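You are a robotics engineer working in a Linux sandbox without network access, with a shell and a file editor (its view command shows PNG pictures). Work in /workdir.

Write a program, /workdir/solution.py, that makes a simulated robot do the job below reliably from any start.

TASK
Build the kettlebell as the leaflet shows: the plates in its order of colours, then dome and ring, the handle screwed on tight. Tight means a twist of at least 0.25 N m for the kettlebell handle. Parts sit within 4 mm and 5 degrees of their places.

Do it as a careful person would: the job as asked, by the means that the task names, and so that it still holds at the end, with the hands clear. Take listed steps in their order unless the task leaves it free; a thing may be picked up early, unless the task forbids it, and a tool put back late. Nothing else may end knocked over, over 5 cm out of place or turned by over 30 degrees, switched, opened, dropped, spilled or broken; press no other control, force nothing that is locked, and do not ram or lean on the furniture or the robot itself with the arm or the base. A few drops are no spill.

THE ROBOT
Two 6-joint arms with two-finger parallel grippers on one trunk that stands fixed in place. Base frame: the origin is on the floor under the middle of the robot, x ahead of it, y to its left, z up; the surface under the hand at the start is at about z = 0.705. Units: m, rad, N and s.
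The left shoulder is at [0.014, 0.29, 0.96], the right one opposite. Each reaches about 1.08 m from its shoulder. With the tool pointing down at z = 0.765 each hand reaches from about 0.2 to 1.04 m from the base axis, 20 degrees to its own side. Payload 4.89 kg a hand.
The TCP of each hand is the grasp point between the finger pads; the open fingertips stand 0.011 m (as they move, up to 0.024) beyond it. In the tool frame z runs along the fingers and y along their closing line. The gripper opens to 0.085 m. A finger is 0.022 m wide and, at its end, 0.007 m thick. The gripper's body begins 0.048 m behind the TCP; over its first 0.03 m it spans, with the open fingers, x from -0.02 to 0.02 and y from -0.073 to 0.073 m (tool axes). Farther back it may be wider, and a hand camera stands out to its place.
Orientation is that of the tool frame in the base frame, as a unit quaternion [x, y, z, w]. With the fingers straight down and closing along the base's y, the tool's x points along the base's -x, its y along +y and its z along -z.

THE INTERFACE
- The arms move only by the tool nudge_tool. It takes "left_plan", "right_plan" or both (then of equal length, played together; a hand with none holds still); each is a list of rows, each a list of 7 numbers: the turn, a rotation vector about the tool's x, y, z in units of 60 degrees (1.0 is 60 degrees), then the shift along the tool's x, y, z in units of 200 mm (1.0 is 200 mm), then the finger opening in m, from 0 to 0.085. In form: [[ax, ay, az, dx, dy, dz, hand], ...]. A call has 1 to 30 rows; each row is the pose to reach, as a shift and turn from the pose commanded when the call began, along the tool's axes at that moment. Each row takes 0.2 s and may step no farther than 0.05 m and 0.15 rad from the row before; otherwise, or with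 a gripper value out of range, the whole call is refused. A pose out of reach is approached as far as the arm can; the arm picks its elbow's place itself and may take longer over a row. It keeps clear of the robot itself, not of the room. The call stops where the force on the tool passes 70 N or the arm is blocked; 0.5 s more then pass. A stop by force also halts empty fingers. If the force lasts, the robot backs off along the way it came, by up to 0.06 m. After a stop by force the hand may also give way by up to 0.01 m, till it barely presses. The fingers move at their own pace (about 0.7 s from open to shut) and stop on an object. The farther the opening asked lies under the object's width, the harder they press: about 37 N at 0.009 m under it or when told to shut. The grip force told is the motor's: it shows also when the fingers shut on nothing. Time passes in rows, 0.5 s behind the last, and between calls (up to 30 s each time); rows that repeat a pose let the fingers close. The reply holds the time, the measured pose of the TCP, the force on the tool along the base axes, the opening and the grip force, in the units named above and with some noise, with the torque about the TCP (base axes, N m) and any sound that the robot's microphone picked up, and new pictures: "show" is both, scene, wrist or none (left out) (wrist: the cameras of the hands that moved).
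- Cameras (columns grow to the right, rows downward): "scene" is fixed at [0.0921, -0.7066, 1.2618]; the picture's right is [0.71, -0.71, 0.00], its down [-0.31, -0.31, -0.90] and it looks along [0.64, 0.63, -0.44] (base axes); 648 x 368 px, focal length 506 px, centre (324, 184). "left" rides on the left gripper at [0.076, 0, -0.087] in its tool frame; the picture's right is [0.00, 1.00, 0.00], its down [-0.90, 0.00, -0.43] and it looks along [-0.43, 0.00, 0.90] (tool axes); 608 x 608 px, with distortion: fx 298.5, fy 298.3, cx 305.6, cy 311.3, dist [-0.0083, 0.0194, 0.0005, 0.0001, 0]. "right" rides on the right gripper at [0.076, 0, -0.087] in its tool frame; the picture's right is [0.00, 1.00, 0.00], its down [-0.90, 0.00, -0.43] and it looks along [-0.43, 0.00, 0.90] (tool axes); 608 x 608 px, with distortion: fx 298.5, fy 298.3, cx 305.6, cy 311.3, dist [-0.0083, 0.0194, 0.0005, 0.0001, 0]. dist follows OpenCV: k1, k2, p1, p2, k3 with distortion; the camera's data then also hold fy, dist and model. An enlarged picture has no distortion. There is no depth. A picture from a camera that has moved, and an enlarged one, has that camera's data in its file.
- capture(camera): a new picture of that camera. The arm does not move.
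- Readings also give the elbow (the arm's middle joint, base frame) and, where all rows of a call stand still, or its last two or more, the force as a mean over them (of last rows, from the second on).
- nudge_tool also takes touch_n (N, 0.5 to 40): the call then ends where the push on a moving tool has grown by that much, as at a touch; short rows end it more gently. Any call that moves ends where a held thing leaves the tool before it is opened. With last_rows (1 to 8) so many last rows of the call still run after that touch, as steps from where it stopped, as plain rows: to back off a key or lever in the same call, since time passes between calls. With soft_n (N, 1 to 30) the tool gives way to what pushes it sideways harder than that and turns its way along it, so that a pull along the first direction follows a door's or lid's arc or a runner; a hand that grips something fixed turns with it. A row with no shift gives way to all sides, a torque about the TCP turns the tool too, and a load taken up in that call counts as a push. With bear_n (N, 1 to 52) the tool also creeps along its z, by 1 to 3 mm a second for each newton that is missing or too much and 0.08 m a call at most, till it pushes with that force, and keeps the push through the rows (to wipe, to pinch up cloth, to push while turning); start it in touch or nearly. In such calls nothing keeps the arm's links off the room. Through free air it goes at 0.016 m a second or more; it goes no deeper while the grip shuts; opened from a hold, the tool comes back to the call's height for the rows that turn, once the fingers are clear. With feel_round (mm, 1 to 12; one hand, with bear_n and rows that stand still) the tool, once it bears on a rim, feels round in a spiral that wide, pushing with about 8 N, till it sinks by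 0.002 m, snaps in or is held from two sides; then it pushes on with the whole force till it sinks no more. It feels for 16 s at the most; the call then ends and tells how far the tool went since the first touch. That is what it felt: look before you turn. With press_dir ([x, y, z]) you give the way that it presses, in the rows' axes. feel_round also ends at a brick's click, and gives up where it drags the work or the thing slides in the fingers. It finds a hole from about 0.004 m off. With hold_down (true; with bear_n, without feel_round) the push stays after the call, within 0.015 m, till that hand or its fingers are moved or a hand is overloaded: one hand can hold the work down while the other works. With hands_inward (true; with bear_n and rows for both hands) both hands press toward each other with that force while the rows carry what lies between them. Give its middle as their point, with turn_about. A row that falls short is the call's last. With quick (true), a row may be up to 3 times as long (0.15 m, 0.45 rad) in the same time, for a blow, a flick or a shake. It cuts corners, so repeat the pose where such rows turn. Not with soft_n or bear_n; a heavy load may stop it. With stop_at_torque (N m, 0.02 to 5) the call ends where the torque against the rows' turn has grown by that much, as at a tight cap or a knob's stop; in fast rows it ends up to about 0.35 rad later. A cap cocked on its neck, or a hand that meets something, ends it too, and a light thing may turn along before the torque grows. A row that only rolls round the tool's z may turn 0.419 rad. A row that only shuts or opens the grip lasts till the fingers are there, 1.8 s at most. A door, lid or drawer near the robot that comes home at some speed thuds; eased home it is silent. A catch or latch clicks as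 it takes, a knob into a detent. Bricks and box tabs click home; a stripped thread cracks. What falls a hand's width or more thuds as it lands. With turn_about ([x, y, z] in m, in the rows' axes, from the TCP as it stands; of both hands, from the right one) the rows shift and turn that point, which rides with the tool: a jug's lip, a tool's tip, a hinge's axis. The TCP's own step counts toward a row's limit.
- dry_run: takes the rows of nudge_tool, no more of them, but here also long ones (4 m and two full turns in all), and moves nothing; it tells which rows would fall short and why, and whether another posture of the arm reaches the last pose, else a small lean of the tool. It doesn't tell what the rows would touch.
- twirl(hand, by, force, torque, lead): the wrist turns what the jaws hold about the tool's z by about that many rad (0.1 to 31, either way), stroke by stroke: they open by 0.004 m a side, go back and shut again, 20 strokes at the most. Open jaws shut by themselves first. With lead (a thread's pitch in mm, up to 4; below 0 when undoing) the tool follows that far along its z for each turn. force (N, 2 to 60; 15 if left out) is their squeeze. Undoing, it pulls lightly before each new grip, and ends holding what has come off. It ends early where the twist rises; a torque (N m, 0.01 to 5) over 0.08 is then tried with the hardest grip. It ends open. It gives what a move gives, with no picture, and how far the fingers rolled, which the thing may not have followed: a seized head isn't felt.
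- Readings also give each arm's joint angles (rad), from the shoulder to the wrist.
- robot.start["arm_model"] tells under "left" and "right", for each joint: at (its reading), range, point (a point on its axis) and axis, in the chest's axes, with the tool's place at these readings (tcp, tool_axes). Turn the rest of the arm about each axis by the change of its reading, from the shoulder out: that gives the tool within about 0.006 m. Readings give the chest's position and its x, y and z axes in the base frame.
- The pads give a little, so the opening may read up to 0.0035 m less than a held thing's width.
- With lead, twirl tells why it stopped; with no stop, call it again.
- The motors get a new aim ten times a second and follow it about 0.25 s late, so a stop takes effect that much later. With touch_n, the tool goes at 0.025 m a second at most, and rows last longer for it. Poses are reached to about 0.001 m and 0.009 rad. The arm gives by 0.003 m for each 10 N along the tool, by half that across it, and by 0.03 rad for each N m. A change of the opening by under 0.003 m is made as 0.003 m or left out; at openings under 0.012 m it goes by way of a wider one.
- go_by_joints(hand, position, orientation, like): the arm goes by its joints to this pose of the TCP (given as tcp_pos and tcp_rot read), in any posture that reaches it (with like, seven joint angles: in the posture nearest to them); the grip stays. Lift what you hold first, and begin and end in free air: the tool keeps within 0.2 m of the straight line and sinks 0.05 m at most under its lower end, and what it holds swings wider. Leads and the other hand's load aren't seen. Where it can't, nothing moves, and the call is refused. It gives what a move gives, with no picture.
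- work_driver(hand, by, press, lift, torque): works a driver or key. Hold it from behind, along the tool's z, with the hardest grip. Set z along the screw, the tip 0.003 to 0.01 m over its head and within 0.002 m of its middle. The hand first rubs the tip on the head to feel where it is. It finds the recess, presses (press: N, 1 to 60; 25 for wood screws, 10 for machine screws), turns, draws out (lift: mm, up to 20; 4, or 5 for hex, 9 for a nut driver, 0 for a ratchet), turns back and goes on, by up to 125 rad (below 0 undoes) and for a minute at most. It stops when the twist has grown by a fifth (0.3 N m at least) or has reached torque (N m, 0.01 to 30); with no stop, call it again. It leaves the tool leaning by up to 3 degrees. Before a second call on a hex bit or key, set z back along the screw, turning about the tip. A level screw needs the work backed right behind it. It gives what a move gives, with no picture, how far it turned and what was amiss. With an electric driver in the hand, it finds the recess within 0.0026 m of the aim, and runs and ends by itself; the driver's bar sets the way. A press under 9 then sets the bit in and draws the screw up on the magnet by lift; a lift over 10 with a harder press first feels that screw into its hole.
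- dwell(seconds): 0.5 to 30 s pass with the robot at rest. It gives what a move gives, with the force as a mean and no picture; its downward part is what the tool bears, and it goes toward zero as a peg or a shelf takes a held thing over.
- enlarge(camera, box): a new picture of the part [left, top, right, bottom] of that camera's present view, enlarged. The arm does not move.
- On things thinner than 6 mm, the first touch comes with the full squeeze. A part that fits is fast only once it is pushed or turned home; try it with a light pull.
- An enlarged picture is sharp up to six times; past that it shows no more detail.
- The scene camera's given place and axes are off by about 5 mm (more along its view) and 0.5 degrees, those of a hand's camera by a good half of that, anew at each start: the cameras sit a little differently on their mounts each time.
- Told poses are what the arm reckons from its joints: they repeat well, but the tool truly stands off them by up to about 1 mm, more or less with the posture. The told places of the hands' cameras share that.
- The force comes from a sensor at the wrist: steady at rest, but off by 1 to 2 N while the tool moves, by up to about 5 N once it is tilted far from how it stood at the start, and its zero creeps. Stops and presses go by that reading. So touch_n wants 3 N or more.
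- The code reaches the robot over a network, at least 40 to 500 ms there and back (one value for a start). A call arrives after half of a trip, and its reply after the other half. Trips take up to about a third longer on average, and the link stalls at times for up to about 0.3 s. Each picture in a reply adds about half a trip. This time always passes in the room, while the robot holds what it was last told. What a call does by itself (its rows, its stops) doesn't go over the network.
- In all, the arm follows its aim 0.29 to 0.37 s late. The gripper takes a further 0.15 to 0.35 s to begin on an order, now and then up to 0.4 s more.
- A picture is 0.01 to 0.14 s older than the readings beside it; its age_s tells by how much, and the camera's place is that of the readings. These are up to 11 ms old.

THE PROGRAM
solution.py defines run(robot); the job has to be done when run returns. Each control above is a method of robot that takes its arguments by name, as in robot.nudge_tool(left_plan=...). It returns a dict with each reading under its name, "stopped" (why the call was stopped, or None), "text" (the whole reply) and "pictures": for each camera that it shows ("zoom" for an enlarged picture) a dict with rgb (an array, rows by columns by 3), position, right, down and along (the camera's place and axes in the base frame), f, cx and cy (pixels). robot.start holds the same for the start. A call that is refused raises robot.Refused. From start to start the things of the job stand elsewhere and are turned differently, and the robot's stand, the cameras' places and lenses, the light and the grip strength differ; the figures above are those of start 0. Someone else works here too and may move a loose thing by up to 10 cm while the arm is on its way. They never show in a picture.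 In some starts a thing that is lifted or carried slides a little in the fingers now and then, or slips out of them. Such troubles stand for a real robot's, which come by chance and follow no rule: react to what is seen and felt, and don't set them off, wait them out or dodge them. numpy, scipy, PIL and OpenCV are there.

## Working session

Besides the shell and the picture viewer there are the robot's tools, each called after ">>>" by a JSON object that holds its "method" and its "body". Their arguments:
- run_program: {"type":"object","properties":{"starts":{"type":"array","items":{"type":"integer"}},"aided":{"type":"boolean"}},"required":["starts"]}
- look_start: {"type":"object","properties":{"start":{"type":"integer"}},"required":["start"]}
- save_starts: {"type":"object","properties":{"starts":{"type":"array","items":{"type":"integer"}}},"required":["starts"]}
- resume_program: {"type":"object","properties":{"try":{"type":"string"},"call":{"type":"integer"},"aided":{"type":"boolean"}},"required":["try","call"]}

Start 0 reads:
clock: 0.0
left_tcp_pos: [0.5506, 0.1061, 1.0537]
left_tcp_rot: [0.0, 1.0, 0.0, 0.0]
left_force: [0.0, 0.0, 0.0]
left_moment: [0.0, 0.0, 0.0]
left_opening: 0.0853
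left_gripper_force: 0.0
left_joint angles: [0.337, 0.195, 0.0, 1.583, 1.78, 1.571, 0.337]
left_elbow: [0.1362, 0.3859, 1.3772]
right_tcp_pos: [0.6102, -0.3638, 1.0382]
right_tcp_rot: [-0.001, 1.0, -0.002, 0.002]
right_force: [0.0, 0.0, 0.0]
right_moment: [0.0, 0.0, 0.0]
right_opening: 0.0853
right_gripper_force: 0.0
right_joint angles: [-0.141, 0.134, 0.0, 1.696, 1.836, 1.574, -0.143]
right_elbow: [0.118, -0.4211, 1.3811]
chest position: [0.0001, -0.0001, 0.96]
chest axes: [[1.0, 0.0, 0.0], [0.0, 1.0, 0.0], [0.0, 0.0, 1.0]]
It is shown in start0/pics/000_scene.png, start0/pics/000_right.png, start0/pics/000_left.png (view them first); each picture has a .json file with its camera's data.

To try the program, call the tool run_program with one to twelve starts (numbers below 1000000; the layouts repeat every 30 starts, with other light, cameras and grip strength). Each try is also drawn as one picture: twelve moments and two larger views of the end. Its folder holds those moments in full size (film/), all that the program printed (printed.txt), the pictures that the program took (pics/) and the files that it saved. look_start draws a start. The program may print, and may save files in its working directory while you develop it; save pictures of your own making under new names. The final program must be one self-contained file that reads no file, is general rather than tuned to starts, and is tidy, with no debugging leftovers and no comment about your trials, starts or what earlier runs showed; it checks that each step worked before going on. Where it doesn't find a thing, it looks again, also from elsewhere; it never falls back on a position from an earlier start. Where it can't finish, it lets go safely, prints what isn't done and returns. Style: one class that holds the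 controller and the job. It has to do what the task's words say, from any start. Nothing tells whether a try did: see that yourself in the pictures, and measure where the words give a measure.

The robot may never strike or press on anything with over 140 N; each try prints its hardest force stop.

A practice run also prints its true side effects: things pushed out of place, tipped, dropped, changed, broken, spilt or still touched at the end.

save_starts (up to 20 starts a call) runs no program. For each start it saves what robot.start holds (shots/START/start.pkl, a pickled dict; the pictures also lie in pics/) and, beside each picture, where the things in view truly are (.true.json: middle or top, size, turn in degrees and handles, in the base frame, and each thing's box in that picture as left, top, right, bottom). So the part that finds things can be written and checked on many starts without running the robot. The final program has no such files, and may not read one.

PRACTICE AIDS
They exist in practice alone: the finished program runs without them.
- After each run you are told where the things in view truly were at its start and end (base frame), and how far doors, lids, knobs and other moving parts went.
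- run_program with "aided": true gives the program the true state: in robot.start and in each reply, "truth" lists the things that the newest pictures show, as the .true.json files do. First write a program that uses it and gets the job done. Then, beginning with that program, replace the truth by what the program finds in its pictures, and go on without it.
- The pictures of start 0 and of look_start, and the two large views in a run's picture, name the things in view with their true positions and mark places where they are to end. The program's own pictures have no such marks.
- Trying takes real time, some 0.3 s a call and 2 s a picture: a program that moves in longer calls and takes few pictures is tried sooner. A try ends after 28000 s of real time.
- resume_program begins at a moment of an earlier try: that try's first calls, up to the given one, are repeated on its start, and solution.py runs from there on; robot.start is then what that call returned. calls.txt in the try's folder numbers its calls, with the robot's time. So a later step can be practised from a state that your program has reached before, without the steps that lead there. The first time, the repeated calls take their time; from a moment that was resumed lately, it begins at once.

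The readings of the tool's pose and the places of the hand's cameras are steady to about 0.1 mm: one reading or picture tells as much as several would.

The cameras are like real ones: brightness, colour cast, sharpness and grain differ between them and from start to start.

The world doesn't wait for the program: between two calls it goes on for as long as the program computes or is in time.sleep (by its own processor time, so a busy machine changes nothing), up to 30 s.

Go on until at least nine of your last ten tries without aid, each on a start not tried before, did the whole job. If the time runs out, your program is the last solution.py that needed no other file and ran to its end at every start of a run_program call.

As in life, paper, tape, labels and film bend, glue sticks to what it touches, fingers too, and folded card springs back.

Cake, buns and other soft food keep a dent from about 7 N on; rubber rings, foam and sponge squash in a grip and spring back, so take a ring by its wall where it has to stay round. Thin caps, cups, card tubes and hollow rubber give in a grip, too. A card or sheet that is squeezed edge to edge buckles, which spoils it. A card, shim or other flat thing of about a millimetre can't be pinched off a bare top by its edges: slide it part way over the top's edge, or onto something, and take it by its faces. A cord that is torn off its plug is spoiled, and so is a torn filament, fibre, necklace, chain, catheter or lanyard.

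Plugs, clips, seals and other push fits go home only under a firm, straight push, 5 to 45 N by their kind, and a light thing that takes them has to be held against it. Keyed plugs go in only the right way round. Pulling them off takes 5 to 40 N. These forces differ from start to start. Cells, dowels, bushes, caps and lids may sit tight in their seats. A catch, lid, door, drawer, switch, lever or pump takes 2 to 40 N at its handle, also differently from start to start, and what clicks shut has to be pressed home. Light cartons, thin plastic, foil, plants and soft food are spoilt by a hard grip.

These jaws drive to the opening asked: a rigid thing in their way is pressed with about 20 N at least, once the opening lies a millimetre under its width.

```bash
cd /workdir; ls -laR . | head -50; cat start0/pics/*.json; nproc; free -g; python3 -V
```

```text
.:
total 16
drwxr-xr-x  4 agent agent 4096 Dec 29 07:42 .
drwxr-xr-x 22 root  root  4096 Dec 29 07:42 ..
drwxr-xr-x  2 agent agent 4096 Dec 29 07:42 pics
drwxr-xr-x  3 agent agent 4096 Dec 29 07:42 start0

./pics:
total 8
drwxr-xr-x 2 agent agent 4096 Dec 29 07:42 .
drwxr-xr-x 4 agent agent 4096 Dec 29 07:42 ..

./start0:
total 12
drwxr-xr-x 3 agent agent 4096 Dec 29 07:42 .
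drwxr-xr-x 4 agent agent 4096 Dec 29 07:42 ..
drwxr-xr-x 2 agent agent 4096 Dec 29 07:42 pics

./start0/pics:
total 1408
drwxr-xr-x 2 agent agent   4096 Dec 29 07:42 .
drwxr-xr-x 3 agent agent   4096 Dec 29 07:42 ..
-rw-r--r-- 1 agent agent    272 Jan  1  1970 000_left.json
-rw-r--r-- 1 agent agent 517277 Jan  1  1970 000_left.png
-rw-r--r-- 1 agent agent    275 Jan  1  1970 000_right.json
-rw-r--r-- 1 agent agent 460384 Jan  1  1970 000_right.png
-rw-r--r-- 1 agent agent    198 Jan  1  1970 000_scene.json
-rw-r--r-- 1 agent agent 435224 Jan  1  1970 000_scene.png
{"position": [0.4738, 0.1071, 1.1399], "right": [0.0003, 1.0, -0.0006], "down": [0.9022, -0.0, 0.4313], "along": [0.4313, -0.0006, -0.9022], "f": 298.5, "cx": 305.6, "cy": 311.3, "fy": 298.3, "dist": [-0.0083, 0.0194, 0.0005, 0.0001, 0], "model": "radial", "age_s": 0.049}{"position": [0.5335, -0.3633, 1.1244], "right": [-0.001, 1.0, -0.0035], "down": [0.9014, 0.0025, 0.4329], "along": [0.4329, -0.0029, -0.9014], "f": 298.5, "cx": 305.6, "cy": 311.3, "fy": 298.3, "dist": [-0.0083, 0.0194, 0.0005, 0.0001, 0], "model": "radial", "age_s": 0.041}{"position": [0.0921, -0.7066, 1.2618], "right": [0.7053, -0.7089, 0.0], "down": [-0.3111, -0.3095, -0.8986], "along": [0.637, 0.6337, -0.4389], "f": 505.5, "cx": 324.0, "cy": 184.0, "age_s": 0.048}2
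               total        used        free      shared  buff/cache   available
Mem:               3           0           3           0           0           3
Swap:              0           0           0
Python 3.13.15
```

View /workdir/start0/pics/000_scene.png

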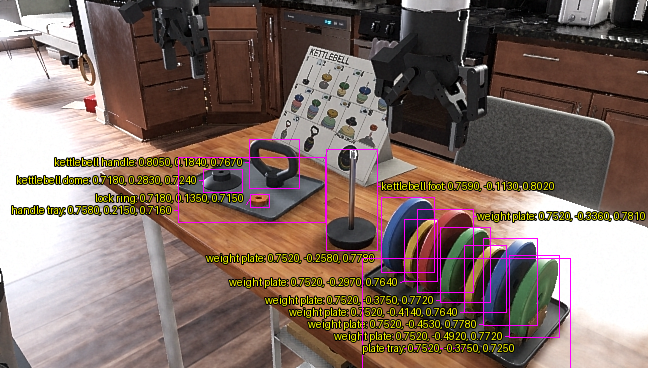

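View /workdir/start0/pics/000_right.png

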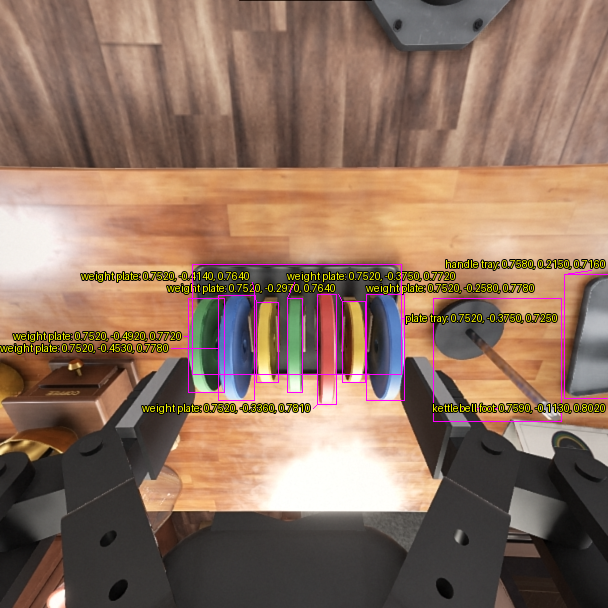

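View /workdir/start0/pics/000_left.png

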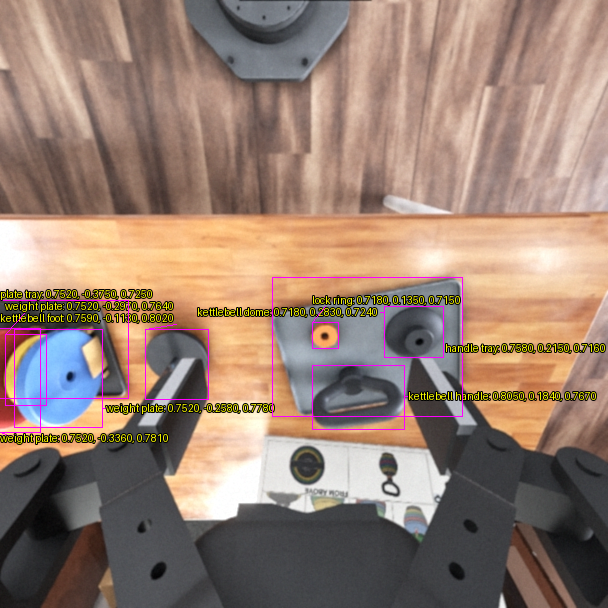

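>>> {"method": "save_starts", "body": {"starts": [0,1,2,3,4,5,6,7,8,9,10,11,12,13,14,15,16,17,18,19]}}

```text
shots/0: start.pkl, pics/000_scene.true.json, pics/000_right.true.json, pics/000_left.true.json
shots/1: start.pkl, pics/000_scene.true.json, pics/000_right.true.json, pics/000_left.true.json
shots/2: start.pkl, pics/000_scene.true.json, pics/000_right.true.json, pics/000_left.true.json
shots/3: start.pkl, pics/000_scene.true.json, pics/000_right.true.json, pics/000_left.true.json
shots/4: start.pkl, pics/000_scene.true.json, pics/000_right.true.json, pics/000_left.true.json
shots/5: start.pkl, pics/000_scene.true.json, pics/000_right.true.json, pics/000_left.true.json
shots/6: start.pkl, pics/000_scene.true.json, pics/000_right.true.json, pics/000_left.true.json
shots/7: start.pkl, pics/000_scene.true.json, pics/000_right.true.json, pics/000_left.true.json
shots/8: start.pkl, pics/000_scene.true.json, pics/000_right.true.json, pics/000_left.true.json
shots/9: start.pkl, pics/000_scene.true.json, pics/000_right.true.json, pics/000_left.true.json
shots/10: start.pkl, pics/000_scene.true.json, pics/000_right.true.json, pics/000_left.true.json
shots/11: start.pkl, pics/000_scene.true.json, pics/000_right.true.json, pics/000_left.true.json
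shots/12: start.pkl, pics/000_scene.true.json, pics/000_right.true.json, pics/000_left.true.json
shots/13: start.pkl, pics/000_scene.true.json, pics/000_right.true.json, pics/000_left.true.json
shots/14: start.pkl, pics/000_scene.true.json, pics/000_right.true.json, pics/000_left.true.json
shots/15: start.pkl, pics/000_scene.true.json, pics/000_right.true.json, pics/000_left.true.json
shots/16: start.pkl, pics/000_scene.true.json, pics/000_right.true.json, pics/000_left.true.json
shots/17: start.pkl, pics/000_scene.true.json, pics/000_right.true.json, pics/000_left.true.json
shots/18: start.pkl, pics/000_scene.true.json, pics/000_right.true.json, pics/000_left.true.json
shots/19: start.pkl, pics/000_scene.true.json, pics/000_right.true.json, pics/000_left.true.json
```

>>> {"method": "look_start", "body": {"start": 1}}

```text
clock: 0.0
left_tcp_pos: [0.6385, 0.3488, 1.0077]
left_tcp_rot: [0.0, 1.0, 0.0, 0.0]
left_force: [0.0, 0.0, 0.0]
left_moment: [0.0, 0.0, 0.0]
left_opening: 0.0852
left_gripper_force: 0.1
left_joint angles: [-0.11, 0.227, 0.0, 1.667, 1.894, 1.571, -0.11]
left_elbow: [0.155, 0.4231, 1.3741]
right_tcp_pos: [0.4051, -0.5842, 1.0539]
right_tcp_rot: [0.0, 1.0, 0.0, 0.0]
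right_force: [0.0, 0.0, 0.0]
right_moment: [0.0, 0.0, 0.0]
right_opening: 0.0852
right_gripper_force: 0.1
right_joint angles: [-0.803, -0.305, 0.0, 2.054, 1.749, 1.571, -0.803]
right_elbow: [-0.0241, -0.3229, 1.365]
chest position: [0.0001, -0.0, 0.9598]
chest axes: [[1.0, 0.0, 0.0], [0.0, 1.0, 0.0], [0.0, 0.0, 1.0]]
pictures: runs/002_start1/pics/000_scene.png, runs/002_start1/pics/000_right.png, runs/002_start1/pics/000_left.png
```

>>> {"method": "save_starts", "body": {"starts": [20,21,22,23,24,25,26,27,28,29]}}

```text
shots/20: start.pkl, pics/000_scene.true.json, pics/000_right.true.json, pics/000_left.true.json
shots/21: start.pkl, pics/000_scene.true.json, pics/000_right.true.json, pics/000_left.true.json
shots/22: start.pkl, pics/000_scene.true.json, pics/000_right.true.json, pics/000_left.true.json
shots/23: start.pkl, pics/000_scene.true.json, pics/000_right.true.json, pics/000_left.true.json
shots/24: start.pkl, pics/000_scene.true.json, pics/000_right.true.json, pics/000_left.true.json
shots/25: start.pkl, pics/000_scene.true.json, pics/000_right.true.json, pics/000_left.true.json
shots/26: start.pkl, pics/000_scene.true.json, pics/000_right.true.json, pics/000_left.true.json
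shots/27: start.pkl, pics/000_scene.true.json, pics/000_right.true.json, pics/000_left.true.json
shots/28: start.pkl, pics/000_scene.true.json, pics/000_right.true.json, pics/000_left.true.json
shots/29: start.pkl, pics/000_scene.true.json, pics/000_right.true.json, pics/000_left.true.json
```

```bash
cd /workdir; ls shots/0 shots/0/pics; cat shots/0/pics/000_scene.true.json; python3 -c "
import pickle
d=pickle.load(open('shots/0/start.pkl','rb'))
for k,v in d.items():
    if k!='pictures': print(k,':',v)
print({k:(list(v.keys())) for k,v in d['pictures'].items()})
"; pip list 2>/dev/null
```

```text
shots/0:
pics
start.pkl

shots/0/pics:
000_left.json
000_left.png
000_left.true.json
000_right.json
000_right.png
000_right.true.json
000_scene.json
000_scene.png
000_scene.true.json
{"time_s": 0.0, "things": [{"name": "kettlebell foot", "centre": [0.759, -0.113, 0.802], "size": [0.104, 0.104, 0.195], "yaw": -74.0, "tilt": 0, "foot_top_z": [0.705, 0.9], "box": [326, 149, 377, 250]}, {"name": "weight plate", "centre": [0.752, -0.258, 0.778], "size": [0.139, 0.139, 0.016], "yaw": -90.0, "tilt": 90, "foot_top_z": [0.709, 0.848], "box": [381, 197, 434, 272]}, {"name": "weight plate", "centre": [0.752, -0.297, 0.764], "size": [0.111, 0.111, 0.016], "yaw": -90.0, "tilt": 90, "foot_top_z": [0.709, 0.82], "box": [404, 219, 437, 281]}, {"name": "weight plate", "centre": [0.752, -0.336, 0.781], "size": [0.145, 0.145, 0.016], "yaw": -90.0, "tilt": 90, "foot_top_z": [0.709, 0.854], "box": [417, 209, 473, 292]}, {"name": "weight plate", "centre": [0.752, -0.375, 0.772], "size": [0.127, 0.127, 0.016], "yaw": -90.0, "tilt": 90, "foot_top_z": [0.709, 0.836], "box": [440, 227, 490, 302]}, {"name": "weight plate", "centre": [0.752, -0.414, 0.764], "size": [0.111, 0.111, 0.016], "yaw": -90.0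, "tilt": 90, "foot_top_z": [0.709, 0.82], "box": [464, 245, 506, 312]}, {"name": "weight plate", "centre": [0.752, -0.453, 0.778], "size": [0.139, 0.139, 0.016], "yaw": -90.0, "tilt": 90, "foot_top_z": [0.709, 0.848], "box": [483, 238, 537, 325]}, {"name": "weight plate", "centre": [0.752, -0.492, 0.772], "size": [0.127, 0.127, 0.016], "yaw": -90.0, "tilt": 90, "foot_top_z": [0.709, 0.836], "box": [509, 255, 559, 337]}, {"name": "kettlebell dome", "centre": [0.718, 0.283, 0.724], "size": [0.095, 0.095, 0.03], "yaw": -78.0, "tilt": 0, "foot_top_z": [0.709, 0.739], "box": [203, 169, 242, 192]}, {"name": "lock ring", "centre": [0.718, 0.135, 0.715], "size": [0.042, 0.042, 0.013], "yaw": -78.0, "tilt": 0, "foot_top_z": [0.709, 0.722], "box": [250, 194, 269, 207]}, {"name": "kettlebell handle", "centre": [0.805, 0.184, 0.767], "size": [0.151, 0.044, 0.116], "yaw": -78.0, "tilt": 0, "foot_top_z": [0.709, 0.825], "box": [249, 139, 299, 188]}, {"name": "plate tray", "centre": [0.752, -0.375, 0.725], "size": [0.3, 0.19, 0.04], "yaw": -90.0, "tilt": 0, "foot_top_z": [0.705, 0.745], "box": [362, 258, 570, 368]}, {"name": "handle tray", "centre": [0.758, 0.215, 0.716], "size": [0.3, 0.22, 0.022], "yaw": -78.0, "tilt": 0, "foot_top_z": [0.705, 0.727], "box": [178, 157, 325, 222]}]}stopped : None
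text : clock: 0.0
left_tcp_pos: [0.5506, 0.1061, 1.0537]
left_tcp_rot: [0.0, 1.0, 0.0, 0.0]
left_force: [0.0, 0.0, 0.0]
left_moment: [0.0, 0.0, 0.0]
left_opening: 0.0853
left_gripper_force: 0.0
left_joint angles: [0.337, 0.195, 0.0, 1.583, 1.78, 1.571, 0.337]
left_elbow: [0.1362, 0.3859, 1.3772]
right_tcp_pos: [0.6102, -0.3638, 1.0382]
right_tcp_rot: [-0.001, 1.0, -0.002, 0.002]
right_force: [0.0, 0.0, 0.0]
right_moment: [0.0, 0.0, 0.0]
right_opening: 0.0853
right_gripper_force: 0.0
right_joint angles: [-0.141, 0.134, 0.0, 1.696, 1.836, 1.574, -0.143]
right_elbow: [0.118, -0.4211, 1.3811]
chest position: [0.0001, -0.0001, 0.96]
chest axes: [[1.0, 0.0, 0.0], [0.0, 1.0, 0.0], [0.0, 0.0, 1.0]]
clock : 0.0
left_tcp_pos : [0.5506, 0.1061, 1.0537]
left_tcp_rot : [0.0, 1.0, 0.0, 0.0]
left_force : [0.0, 0.0, 0.0]
left_moment : [0.0, 0.0, 0.0]
left_opening : 0.0853
left_gripper_force : 0.0
left_joint angles : [0.337, 0.195, 0.0, 1.583, 1.78, 1.571, 0.337]
left_elbow : [0.1362, 0.3859, 1.3772]
right_tcp_pos : [0.6102, -0.3638, 1.0382]
right_tcp_rot : [-0.001, 1.0, -0.002, 0.002]
right_force : [0.0, 0.0, 0.0]
right_moment : [0.0, 0.0, 0.0]
right_opening : 0.0853
right_gripper_force : 0.0
right_joint angles : [-0.141, 0.134, 0.0, 1.696, 1.836, 1.574, -0.143]
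right_elbow : [0.118, -0.4211, 1.3811]
chest position : [0.0001, -0.0001, 0.96]
chest axes : [[1.0, 0.0, 0.0], [0.0, 1.0, 0.0], [0.0, 0.0, 1.0]]
arm_model : {'left': {'at': [0.33685, 0.19635, 0.0, 1.58284, 1.78006, 1.57027, 0.3365], 'range': [[-2.96706, 2.96706], [-1.65806, 1.95477], [0.0, 0.0], [0.03491, 2.86234], [-1.15192, 4.76475], [-2.96706, 2.96706], [-3.05433, 3.05433]], 'point': [[0.06, 0.42, 0.0], [0.0144, 0.2897, 0.0], [0.0144, 0.2897, 0.0], [0.1359, 0.386, 0.4168], [0.4979, 0.2593, 0.3358], [0.456, 0.1394, 0.3358], [0.5504, 0.1063, 0.2358]], 'axis': [[0.0, 0.0, -1.0], [0.3304, 0.9438, 0.0], [0.0, 0.0, 0.0], [0.3304, 0.9438, 0.0], [-0.3304, -0.9438, 0.0], [0.9438, -0.3304, 0.0009], [-0.0007, 0.0008, 1.0]], 'slides': [False, False, False, False, False, False, False], 'tcp': [0.5505, 0.1061, 0.0938], 'tool_axes': [[-1.0, 0.0003, -0.0007], [0.0003, 1.0, -0.0008], [0.0007, -0.0008, -1.0]]}, 'right': {'at': [-0.14137, 0.13526, 0.0, 1.69716, 1.83574, 1.57394, -0.14242], 'range': [[-2.96706, 2.96706], [-1.65806, 1.95477], [0.0, 0.0], [0.03491, 2.86234], [-1.15192, 4.76475], [-2.96706, 2.96706], [-3.05433, 3.05433]], 'point': [[0.06, -0.42, 0.0], [0.0795, -0.2834, 0.0], [0.0795, -0.2834, 0.0], [0.1177, -0.4212, 0.4211], [0.4926, -0.4745, 0.3198], [0.5105, -0.3488, 0.3198], [0.6098, -0.3633, 0.2201]], 'axis': [[0.0, 0.0, 1.0], [0.141, 0.99, 0.0], [0.0, 0.0, 0.0], [0.141, 0.99, 0.0], [-0.141, -0.99, 0.0], [-0.99, 0.141, -0.0034], [0.0029, -0.0036, -1.0]], 'slides': [False, False, False, False, False, False, False], 'tcp': [0.6102, -0.3638, 0.0781], 'tool_axes': [[-1.0, -0.001, -0.0029], [-0.001, 1.0, -0.0036], [0.0029, -0.0036, -1.0]]}}
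{'scene': ['position', 'right', 'down', 'along', 'f', 'cx', 'cy', 'age_s', 'rgb'], 'right': ['position', 'right', 'down', 'along', 'f', 'cx', 'cy', 'fy', 'dist', 'model', 'age_s', 'rgb'], 'left': ['position', 'right', 'down', 'along', 'f', 'cx', 'cy', 'fy', 'dist', 'model', 'age_s', 'rgb']}
```

```bash
cd /workdir; mkdir -p tmp; cat > montage.py <<'EOF'
import sys,cv2,numpy as np
def montage(files,cols,out,scale=1.0,labels=None):
    ims=[cv2.imread(f) if isinstance(f,str) else f for f in files]
    ims=[cv2.resize(i,None,fx=scale,fy=scale,interpolation=cv2.INTER_AREA if scale<1 else cv2.INTER_CUBIC) for i in ims]
    h=max(i.shape[0] for i in ims);w=max(i.shape[1] for i in ims)
    rows=(len(ims)+cols-1)//cols
    M=np.zeros((rows*h,cols*w,3),np.uint8)
    for k,i in enumerate(ims):
        r,c=divmod(k,cols);M[r*h:r*h+i.shape[0],c*w:c*w+i.shape[1]]=i
        if labels: cv2.putText(M,str(labels[k]),(c*w+4,r*h+18),0,0.6,(0,255,255),2)
    cv2.imwrite(out,M)
if __name__=='__main__':
    out=sys.argv[1];cols=int(sys.argv[2]);sc=float(sys.argv[3]);fs=sys.argv[4:]
    montage(fs,cols,out,sc,[f.split('/')[-1][:-4] for f in fs])
EOF
python3 -c "
from montage import *
montage([f'shots/{i}/pics/000_scene.png' for i in range(0,15)],3,'tmp/a.png',1.0,list(range(0,15)))
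montage([f'shots/{i}/pics/000_scene.png' for i in range(15,30)],3,'tmp/b.png',1.0,list(range(15,30)))
import json,pickle
for i in range(30):
    T={}
    pl={}
    for c in ['scene','left','right']:
        for t in json.load(open(f'shots/{i}/pics/000_{c}.true.json'))['things']:
            if t['name']=='weight plate': pl[tuple(t['centre'])]=t
            else: T[t['name']]=t
    s=f'{i}: '
    for n in ['kettlebell foot','plate tray','handle tray','kettlebell dome','lock ring','kettlebell handle']:
        t=T.get(n)
        s+=f\"{n.split()[-1] if 'tray' not in n else n[0]+'tray'} {t['centre'][:2]} {t['yaw']:.0f} | \" if t else f'{n} ? | '
    print(s, 'z',T['kettlebell foot']['foot_top_z'] if 'kettlebell foot' in T else '', [ (p['size'][0]) for p in pl.values()], set(T)-{'kettlebell foot','plate tray','handle tray','kettlebell dome','lock ring','kettlebell handle'})
"
```

```text
0: foot [0.759, -0.113] -74 | ptray [0.752, -0.375] -90 | htray [0.758, 0.215] -78 | dome [0.718, 0.283] -78 | ring [0.718, 0.135] -78 | handle [0.805, 0.184] -78 |  z [0.705, 0.9] [0.139, 0.111, 0.145, 0.127, 0.111, 0.139, 0.127] set()
1: foot [0.791, 0.108] -106 | plate tray ? | htray [0.775, 0.391] -99 | dome [0.763, 0.469] -99 | ring [0.71, 0.331] -99 | handle [0.808, 0.345] -99 |  z [0.705, 0.9] [0.139, 0.111, 0.145, 0.127, 0.111, 0.139, 0.127] set()
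2: foot [0.685, 0.124] -101 | ptray [0.702, -0.175] -90 | htray [0.73, 0.417] -90 | dome [0.705, 0.492] -90 | ring [0.675, 0.347] -90 | handle [0.77, 0.377] -90 |  z [0.705, 0.9] [0.139, 0.111, 0.145, 0.127, 0.111, 0.139, 0.127] {'kettlebell leaflet'}
3: foot [0.758, 0.094] -94 | ptray [0.752, -0.175] -90 | htray [0.758, 0.433] -72 | dome [0.711, 0.497] -72 | ring [0.727, 0.35] -72 | handle [0.808, 0.407] -72 |  z [0.705, 0.9] [0.139, 0.111, 0.145, 0.127, 0.111, 0.139, 0.127] {'coffee mill drawer', 'coffee mill'}
4: foot [0.728, -0.025] -95 | ptray [0.756, -0.324] -89 | htray [0.771, 0.251] -93 | dome [0.75, 0.327] -93 | ring [0.713, 0.183] -93 | handle [0.809, 0.209] -93 |  z [0.705, 0.9] [0.139, 0.111, 0.145, 0.127, 0.111, 0.139, 0.127] set()
5: foot [0.854, -0.032] -70 | ptray [0.815, -0.324] -86 | handle tray ? | dome [0.804, 0.287] -83 | ring [0.791, 0.139] -83 | handle [0.882, 0.18] -83 |  z [0.705, 0.9] [0.139, 0.111, 0.145, 0.127, 0.111, 0.139, 0.127] set()
6: foot [0.718, 0.089] -96 | ptray [0.673, -0.175] -82 | htray [0.731, 0.41] -103 | dome [0.723, 0.489] -103 | ring [0.662, 0.354] -103 | handle [0.761, 0.362] -103 |  z [0.705, 0.9] [0.139, 0.111, 0.145, 0.127, 0.111, 0.139, 0.127] set()
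7: foot [0.873, 0.011] -88 | ptray [0.845, -0.274] -86 | handle tray ? | dome [0.856, 0.368] -105 | ring [0.789, 0.235] -105 | handle [0.889, 0.24] -105 |  z [0.705, 0.9] [0.139, 0.111, 0.145, 0.127, 0.111, 0.139, 0.127] set()
8: foot [0.765, 0.09] -87 | ptray [0.724, -0.175] -96 | htray [0.779, 0.357] -115 | dome [0.789, 0.436] -115 | ring [0.7, 0.317] -115 | handle [0.798, 0.304] -115 |  z [0.705, 0.9] [0.139, 0.111, 0.145, 0.127, 0.111, 0.139, 0.127] {'coffee mill crank'}
9: foot [0.794, 0.017] -97 | ptray [0.802, -0.275] -90 | htray [0.812, 0.326] -100 | dome [0.8, 0.405] -100 | ring [0.746, 0.267] -100 | handle [0.845, 0.28] -100 |  z [0.705, 0.9] [0.139, 0.111, 0.145, 0.127, 0.111, 0.139, 0.127] set()
10: foot [0.701, -0.098] -109 | ptray [0.679, -0.375] -86 | htray [0.721, 0.177] -96 | dome [0.705, 0.255] -96 | ring [0.659, 0.114] -96 | handle [0.756, 0.133] -96 |  z [0.705, 0.9] [0.139, 0.111, 0.145, 0.127, 0.111, 0.139, 0.127] set()
11: foot [0.736, 0.063] -88 | ptray [0.762, -0.225] -92 | htray [0.77, 0.31] -101 | dome [0.76, 0.388] -101 | ring [0.702, 0.252] -101 | handle [0.801, 0.263] -101 |  z [0.705, 0.9] [0.139, 0.111, 0.145, 0.127, 0.111, 0.139, 0.127] {'coffee mill drawer', 'coffee mill', 'coffee mill crank'}
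12: foot [0.691, 0.079] -75 | ptray [0.696, -0.225] -91 | htray [0.715, 0.321] -86 | dome [0.685, 0.394] -86 | ring [0.665, 0.247] -86 | handle [0.758, 0.284] -86 |  z [0.705, 0.9] [0.139, 0.111, 0.145, 0.127, 0.111, 0.139, 0.127] {'coffee mill drawer', 'coffee mill', 'coffee mill crank'}
13: foot [0.683, -0.002] -102 | ptray [0.694, -0.276] -84 | htray [0.668, 0.282] -83 | dome [0.635, 0.353] -83 | ring [0.622, 0.206] -83 | handle [0.712, 0.247] -83 |  z [0.705, 0.9] [0.139, 0.111, 0.145, 0.127, 0.111, 0.139, 0.127] {'kettlebell leaflet'}
14: foot [0.712, -0.055] -88 | ptray [0.702, -0.325] -90 | htray [0.723, 0.217] -99 | dome [0.709, 0.295] -99 | ring [0.658, 0.156] -99 | handle [0.756, 0.172] -99 |  z [0.705, 0.9] [0.139, 0.111, 0.145, 0.127, 0.111, 0.139, 0.127] {'coffee mill drawer', 'coffee mill', 'coffee mill crank'}
15: foot [0.748, -0.069] -67 | ptray [0.752, -0.325] -90 | htray [0.726, 0.237] -86 | dome [0.696, 0.31] -86 | ring [0.675, 0.164] -86 | handle [0.768, 0.2] -86 |  z [0.705, 0.9] [0.139, 0.111, 0.145, 0.127, 0.111, 0.139, 0.127] set()
16: foot [0.849, 0.002] -66 | ptray [0.852, -0.275] -90 | handle tray ? | dome [0.848, 0.376] -101 | ring [0.792, 0.239] -101 | handle [0.891, 0.251] -101 |  z [0.705, 0.9] [0.139, 0.111, 0.145, 0.127, 0.111, 0.139, 0.127] set()
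17: foot [0.756, 0.042] -99 | ptray [0.752, -0.225] -90 | htray [0.773, 0.338] -107 | dome [0.771, 0.417] -107 | ring [0.701, 0.287] -107 | handle [0.8, 0.288] -107 |  z [0.705, 0.9] [0.139, 0.111, 0.145, 0.127, 0.111, 0.139, 0.127] {'kettlebell leaflet'}
18: foot [0.628, 0.068] -102 | ptray [0.652, -0.225] -90 | htray [0.69, 0.335] -109 | dome [0.691, 0.414] -109 | ring [0.615, 0.286] -109 | handle [0.715, 0.284] -109 |  z [0.705, 0.9] [0.139, 0.111, 0.145, 0.127, 0.111, 0.139, 0.127] {'coffee mill drawer', 'coffee mill'}
19: foot [0.76, -0.098] -70 | ptray [0.752, -0.375] -90 | htray [0.755, 0.179] -77 | dome [0.714, 0.246] -77 | ring [0.718, 0.098] -77 | handle [0.803, 0.149] -77 |  z [0.705, 0.9] [0.139, 0.111, 0.145, 0.127, 0.111, 0.139, 0.127] set()
20: foot [0.801, 0.011] -94 | plate tray ? | handle tray ? | dome [0.79, 0.363] -87 | ring [0.767, 0.217] -87 | handle [0.861, 0.252] -87 |  z [0.705, 0.9] [0.139, 0.111, 0.145, 0.127, 0.139, 0.127] set()
21: foot [0.803, -0.035] -56 | ptray [0.802, -0.325] -90 | htray [0.807, 0.274] -77 | dome [0.765, 0.342] -77 | ring [0.77, 0.194] -77 | handle [0.855, 0.245] -77 |  z [0.705, 0.9] [0.139, 0.111, 0.145, 0.127, 0.111, 0.139, 0.127] set()
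22: foot [0.84, 0.084] -77 | plate tray ? | htray [0.846, 0.332] -85 | dome [0.814, 0.404] -85 | ring [0.798, 0.257] -85 | handle [0.89, 0.296] -85 |  z [0.705, 0.9] [0.139, 0.111, 0.145, 0.127, 0.111, 0.139, 0.127] set()
23: foot [0.83, -0.062] -66 | plate tray ? | htray [0.805, 0.246] -113 | dome [0.811, 0.325] -113 | ring [0.727, 0.203] -113 | handle [0.826, 0.193] -113 |  z [0.705, 0.9] [0.139, 0.111, 0.145, 0.127, 0.111, 0.139, 0.127] set()
24: foot [0.745, 0.038] -110 | ptray [0.752, -0.225] -90 | htray [0.77, 0.353] -118 | dome [0.783, 0.431] -118 | ring [0.689, 0.316] -118 | handle [0.787, 0.299] -118 |  z [0.705, 0.9] [0.139, 0.111, 0.145, 0.127, 0.111, 0.139, 0.127] {'coffee mill crank'}
25: foot [0.856, 0.006] -117 | plate tray ? | handle tray ? | dome [0.879, 0.348] -103 | ring [0.817, 0.214] -103 | handle [0.916, 0.221] -103 |  z [0.705, 0.9] [0.139, 0.111, 0.145, 0.127, 0.111, 0.139, 0.127] set()
26: foot [0.712, -0.034] -78 | plate tray ? | htray [0.721, 0.279] -68 | dome [0.67, 0.339] -68 | ring [0.697, 0.194] -68 | handle [0.774, 0.258] -68 |  z [0.705, 0.9] [0.139, 0.111, 0.145, 0.127, 0.111, 0.139, 0.127] set()
27: foot [0.72, 0.144] -102 | ptray [0.685, -0.173] -76 | htray [0.726, 0.399] -106 | dome [0.723, 0.478] -106 | ring [0.654, 0.347] -106 | handle [0.753, 0.349] -106 |  z [0.705, 0.9] [0.139, 0.111, 0.145, 0.127, 0.111, 0.139, 0.127] set()
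28: foot [0.795, -0.011] -80 | ptray [0.802, -0.275] -90 | htray [0.823, 0.266] -116 | dome [0.834, 0.344] -116 | ring [0.743, 0.227] -116 | handle [0.842, 0.212] -116 |  z [0.705, 0.9] [0.139, 0.111, 0.145, 0.127, 0.111, 0.139, 0.127] set()
29: foot [0.793, -0.077] -77 | ptray [0.802, -0.325] -90 | htray [0.824, 0.284] -113 | dome [0.83, 0.363] -113 | ring [0.746, 0.242] -113 | handle [0.845, 0.232] -113 |  z [0.705, 0.9] [0.139, 0.111, 0.145, 0.127, 0.111, 0.139, 0.127] {'coffee mill drawer'}
```

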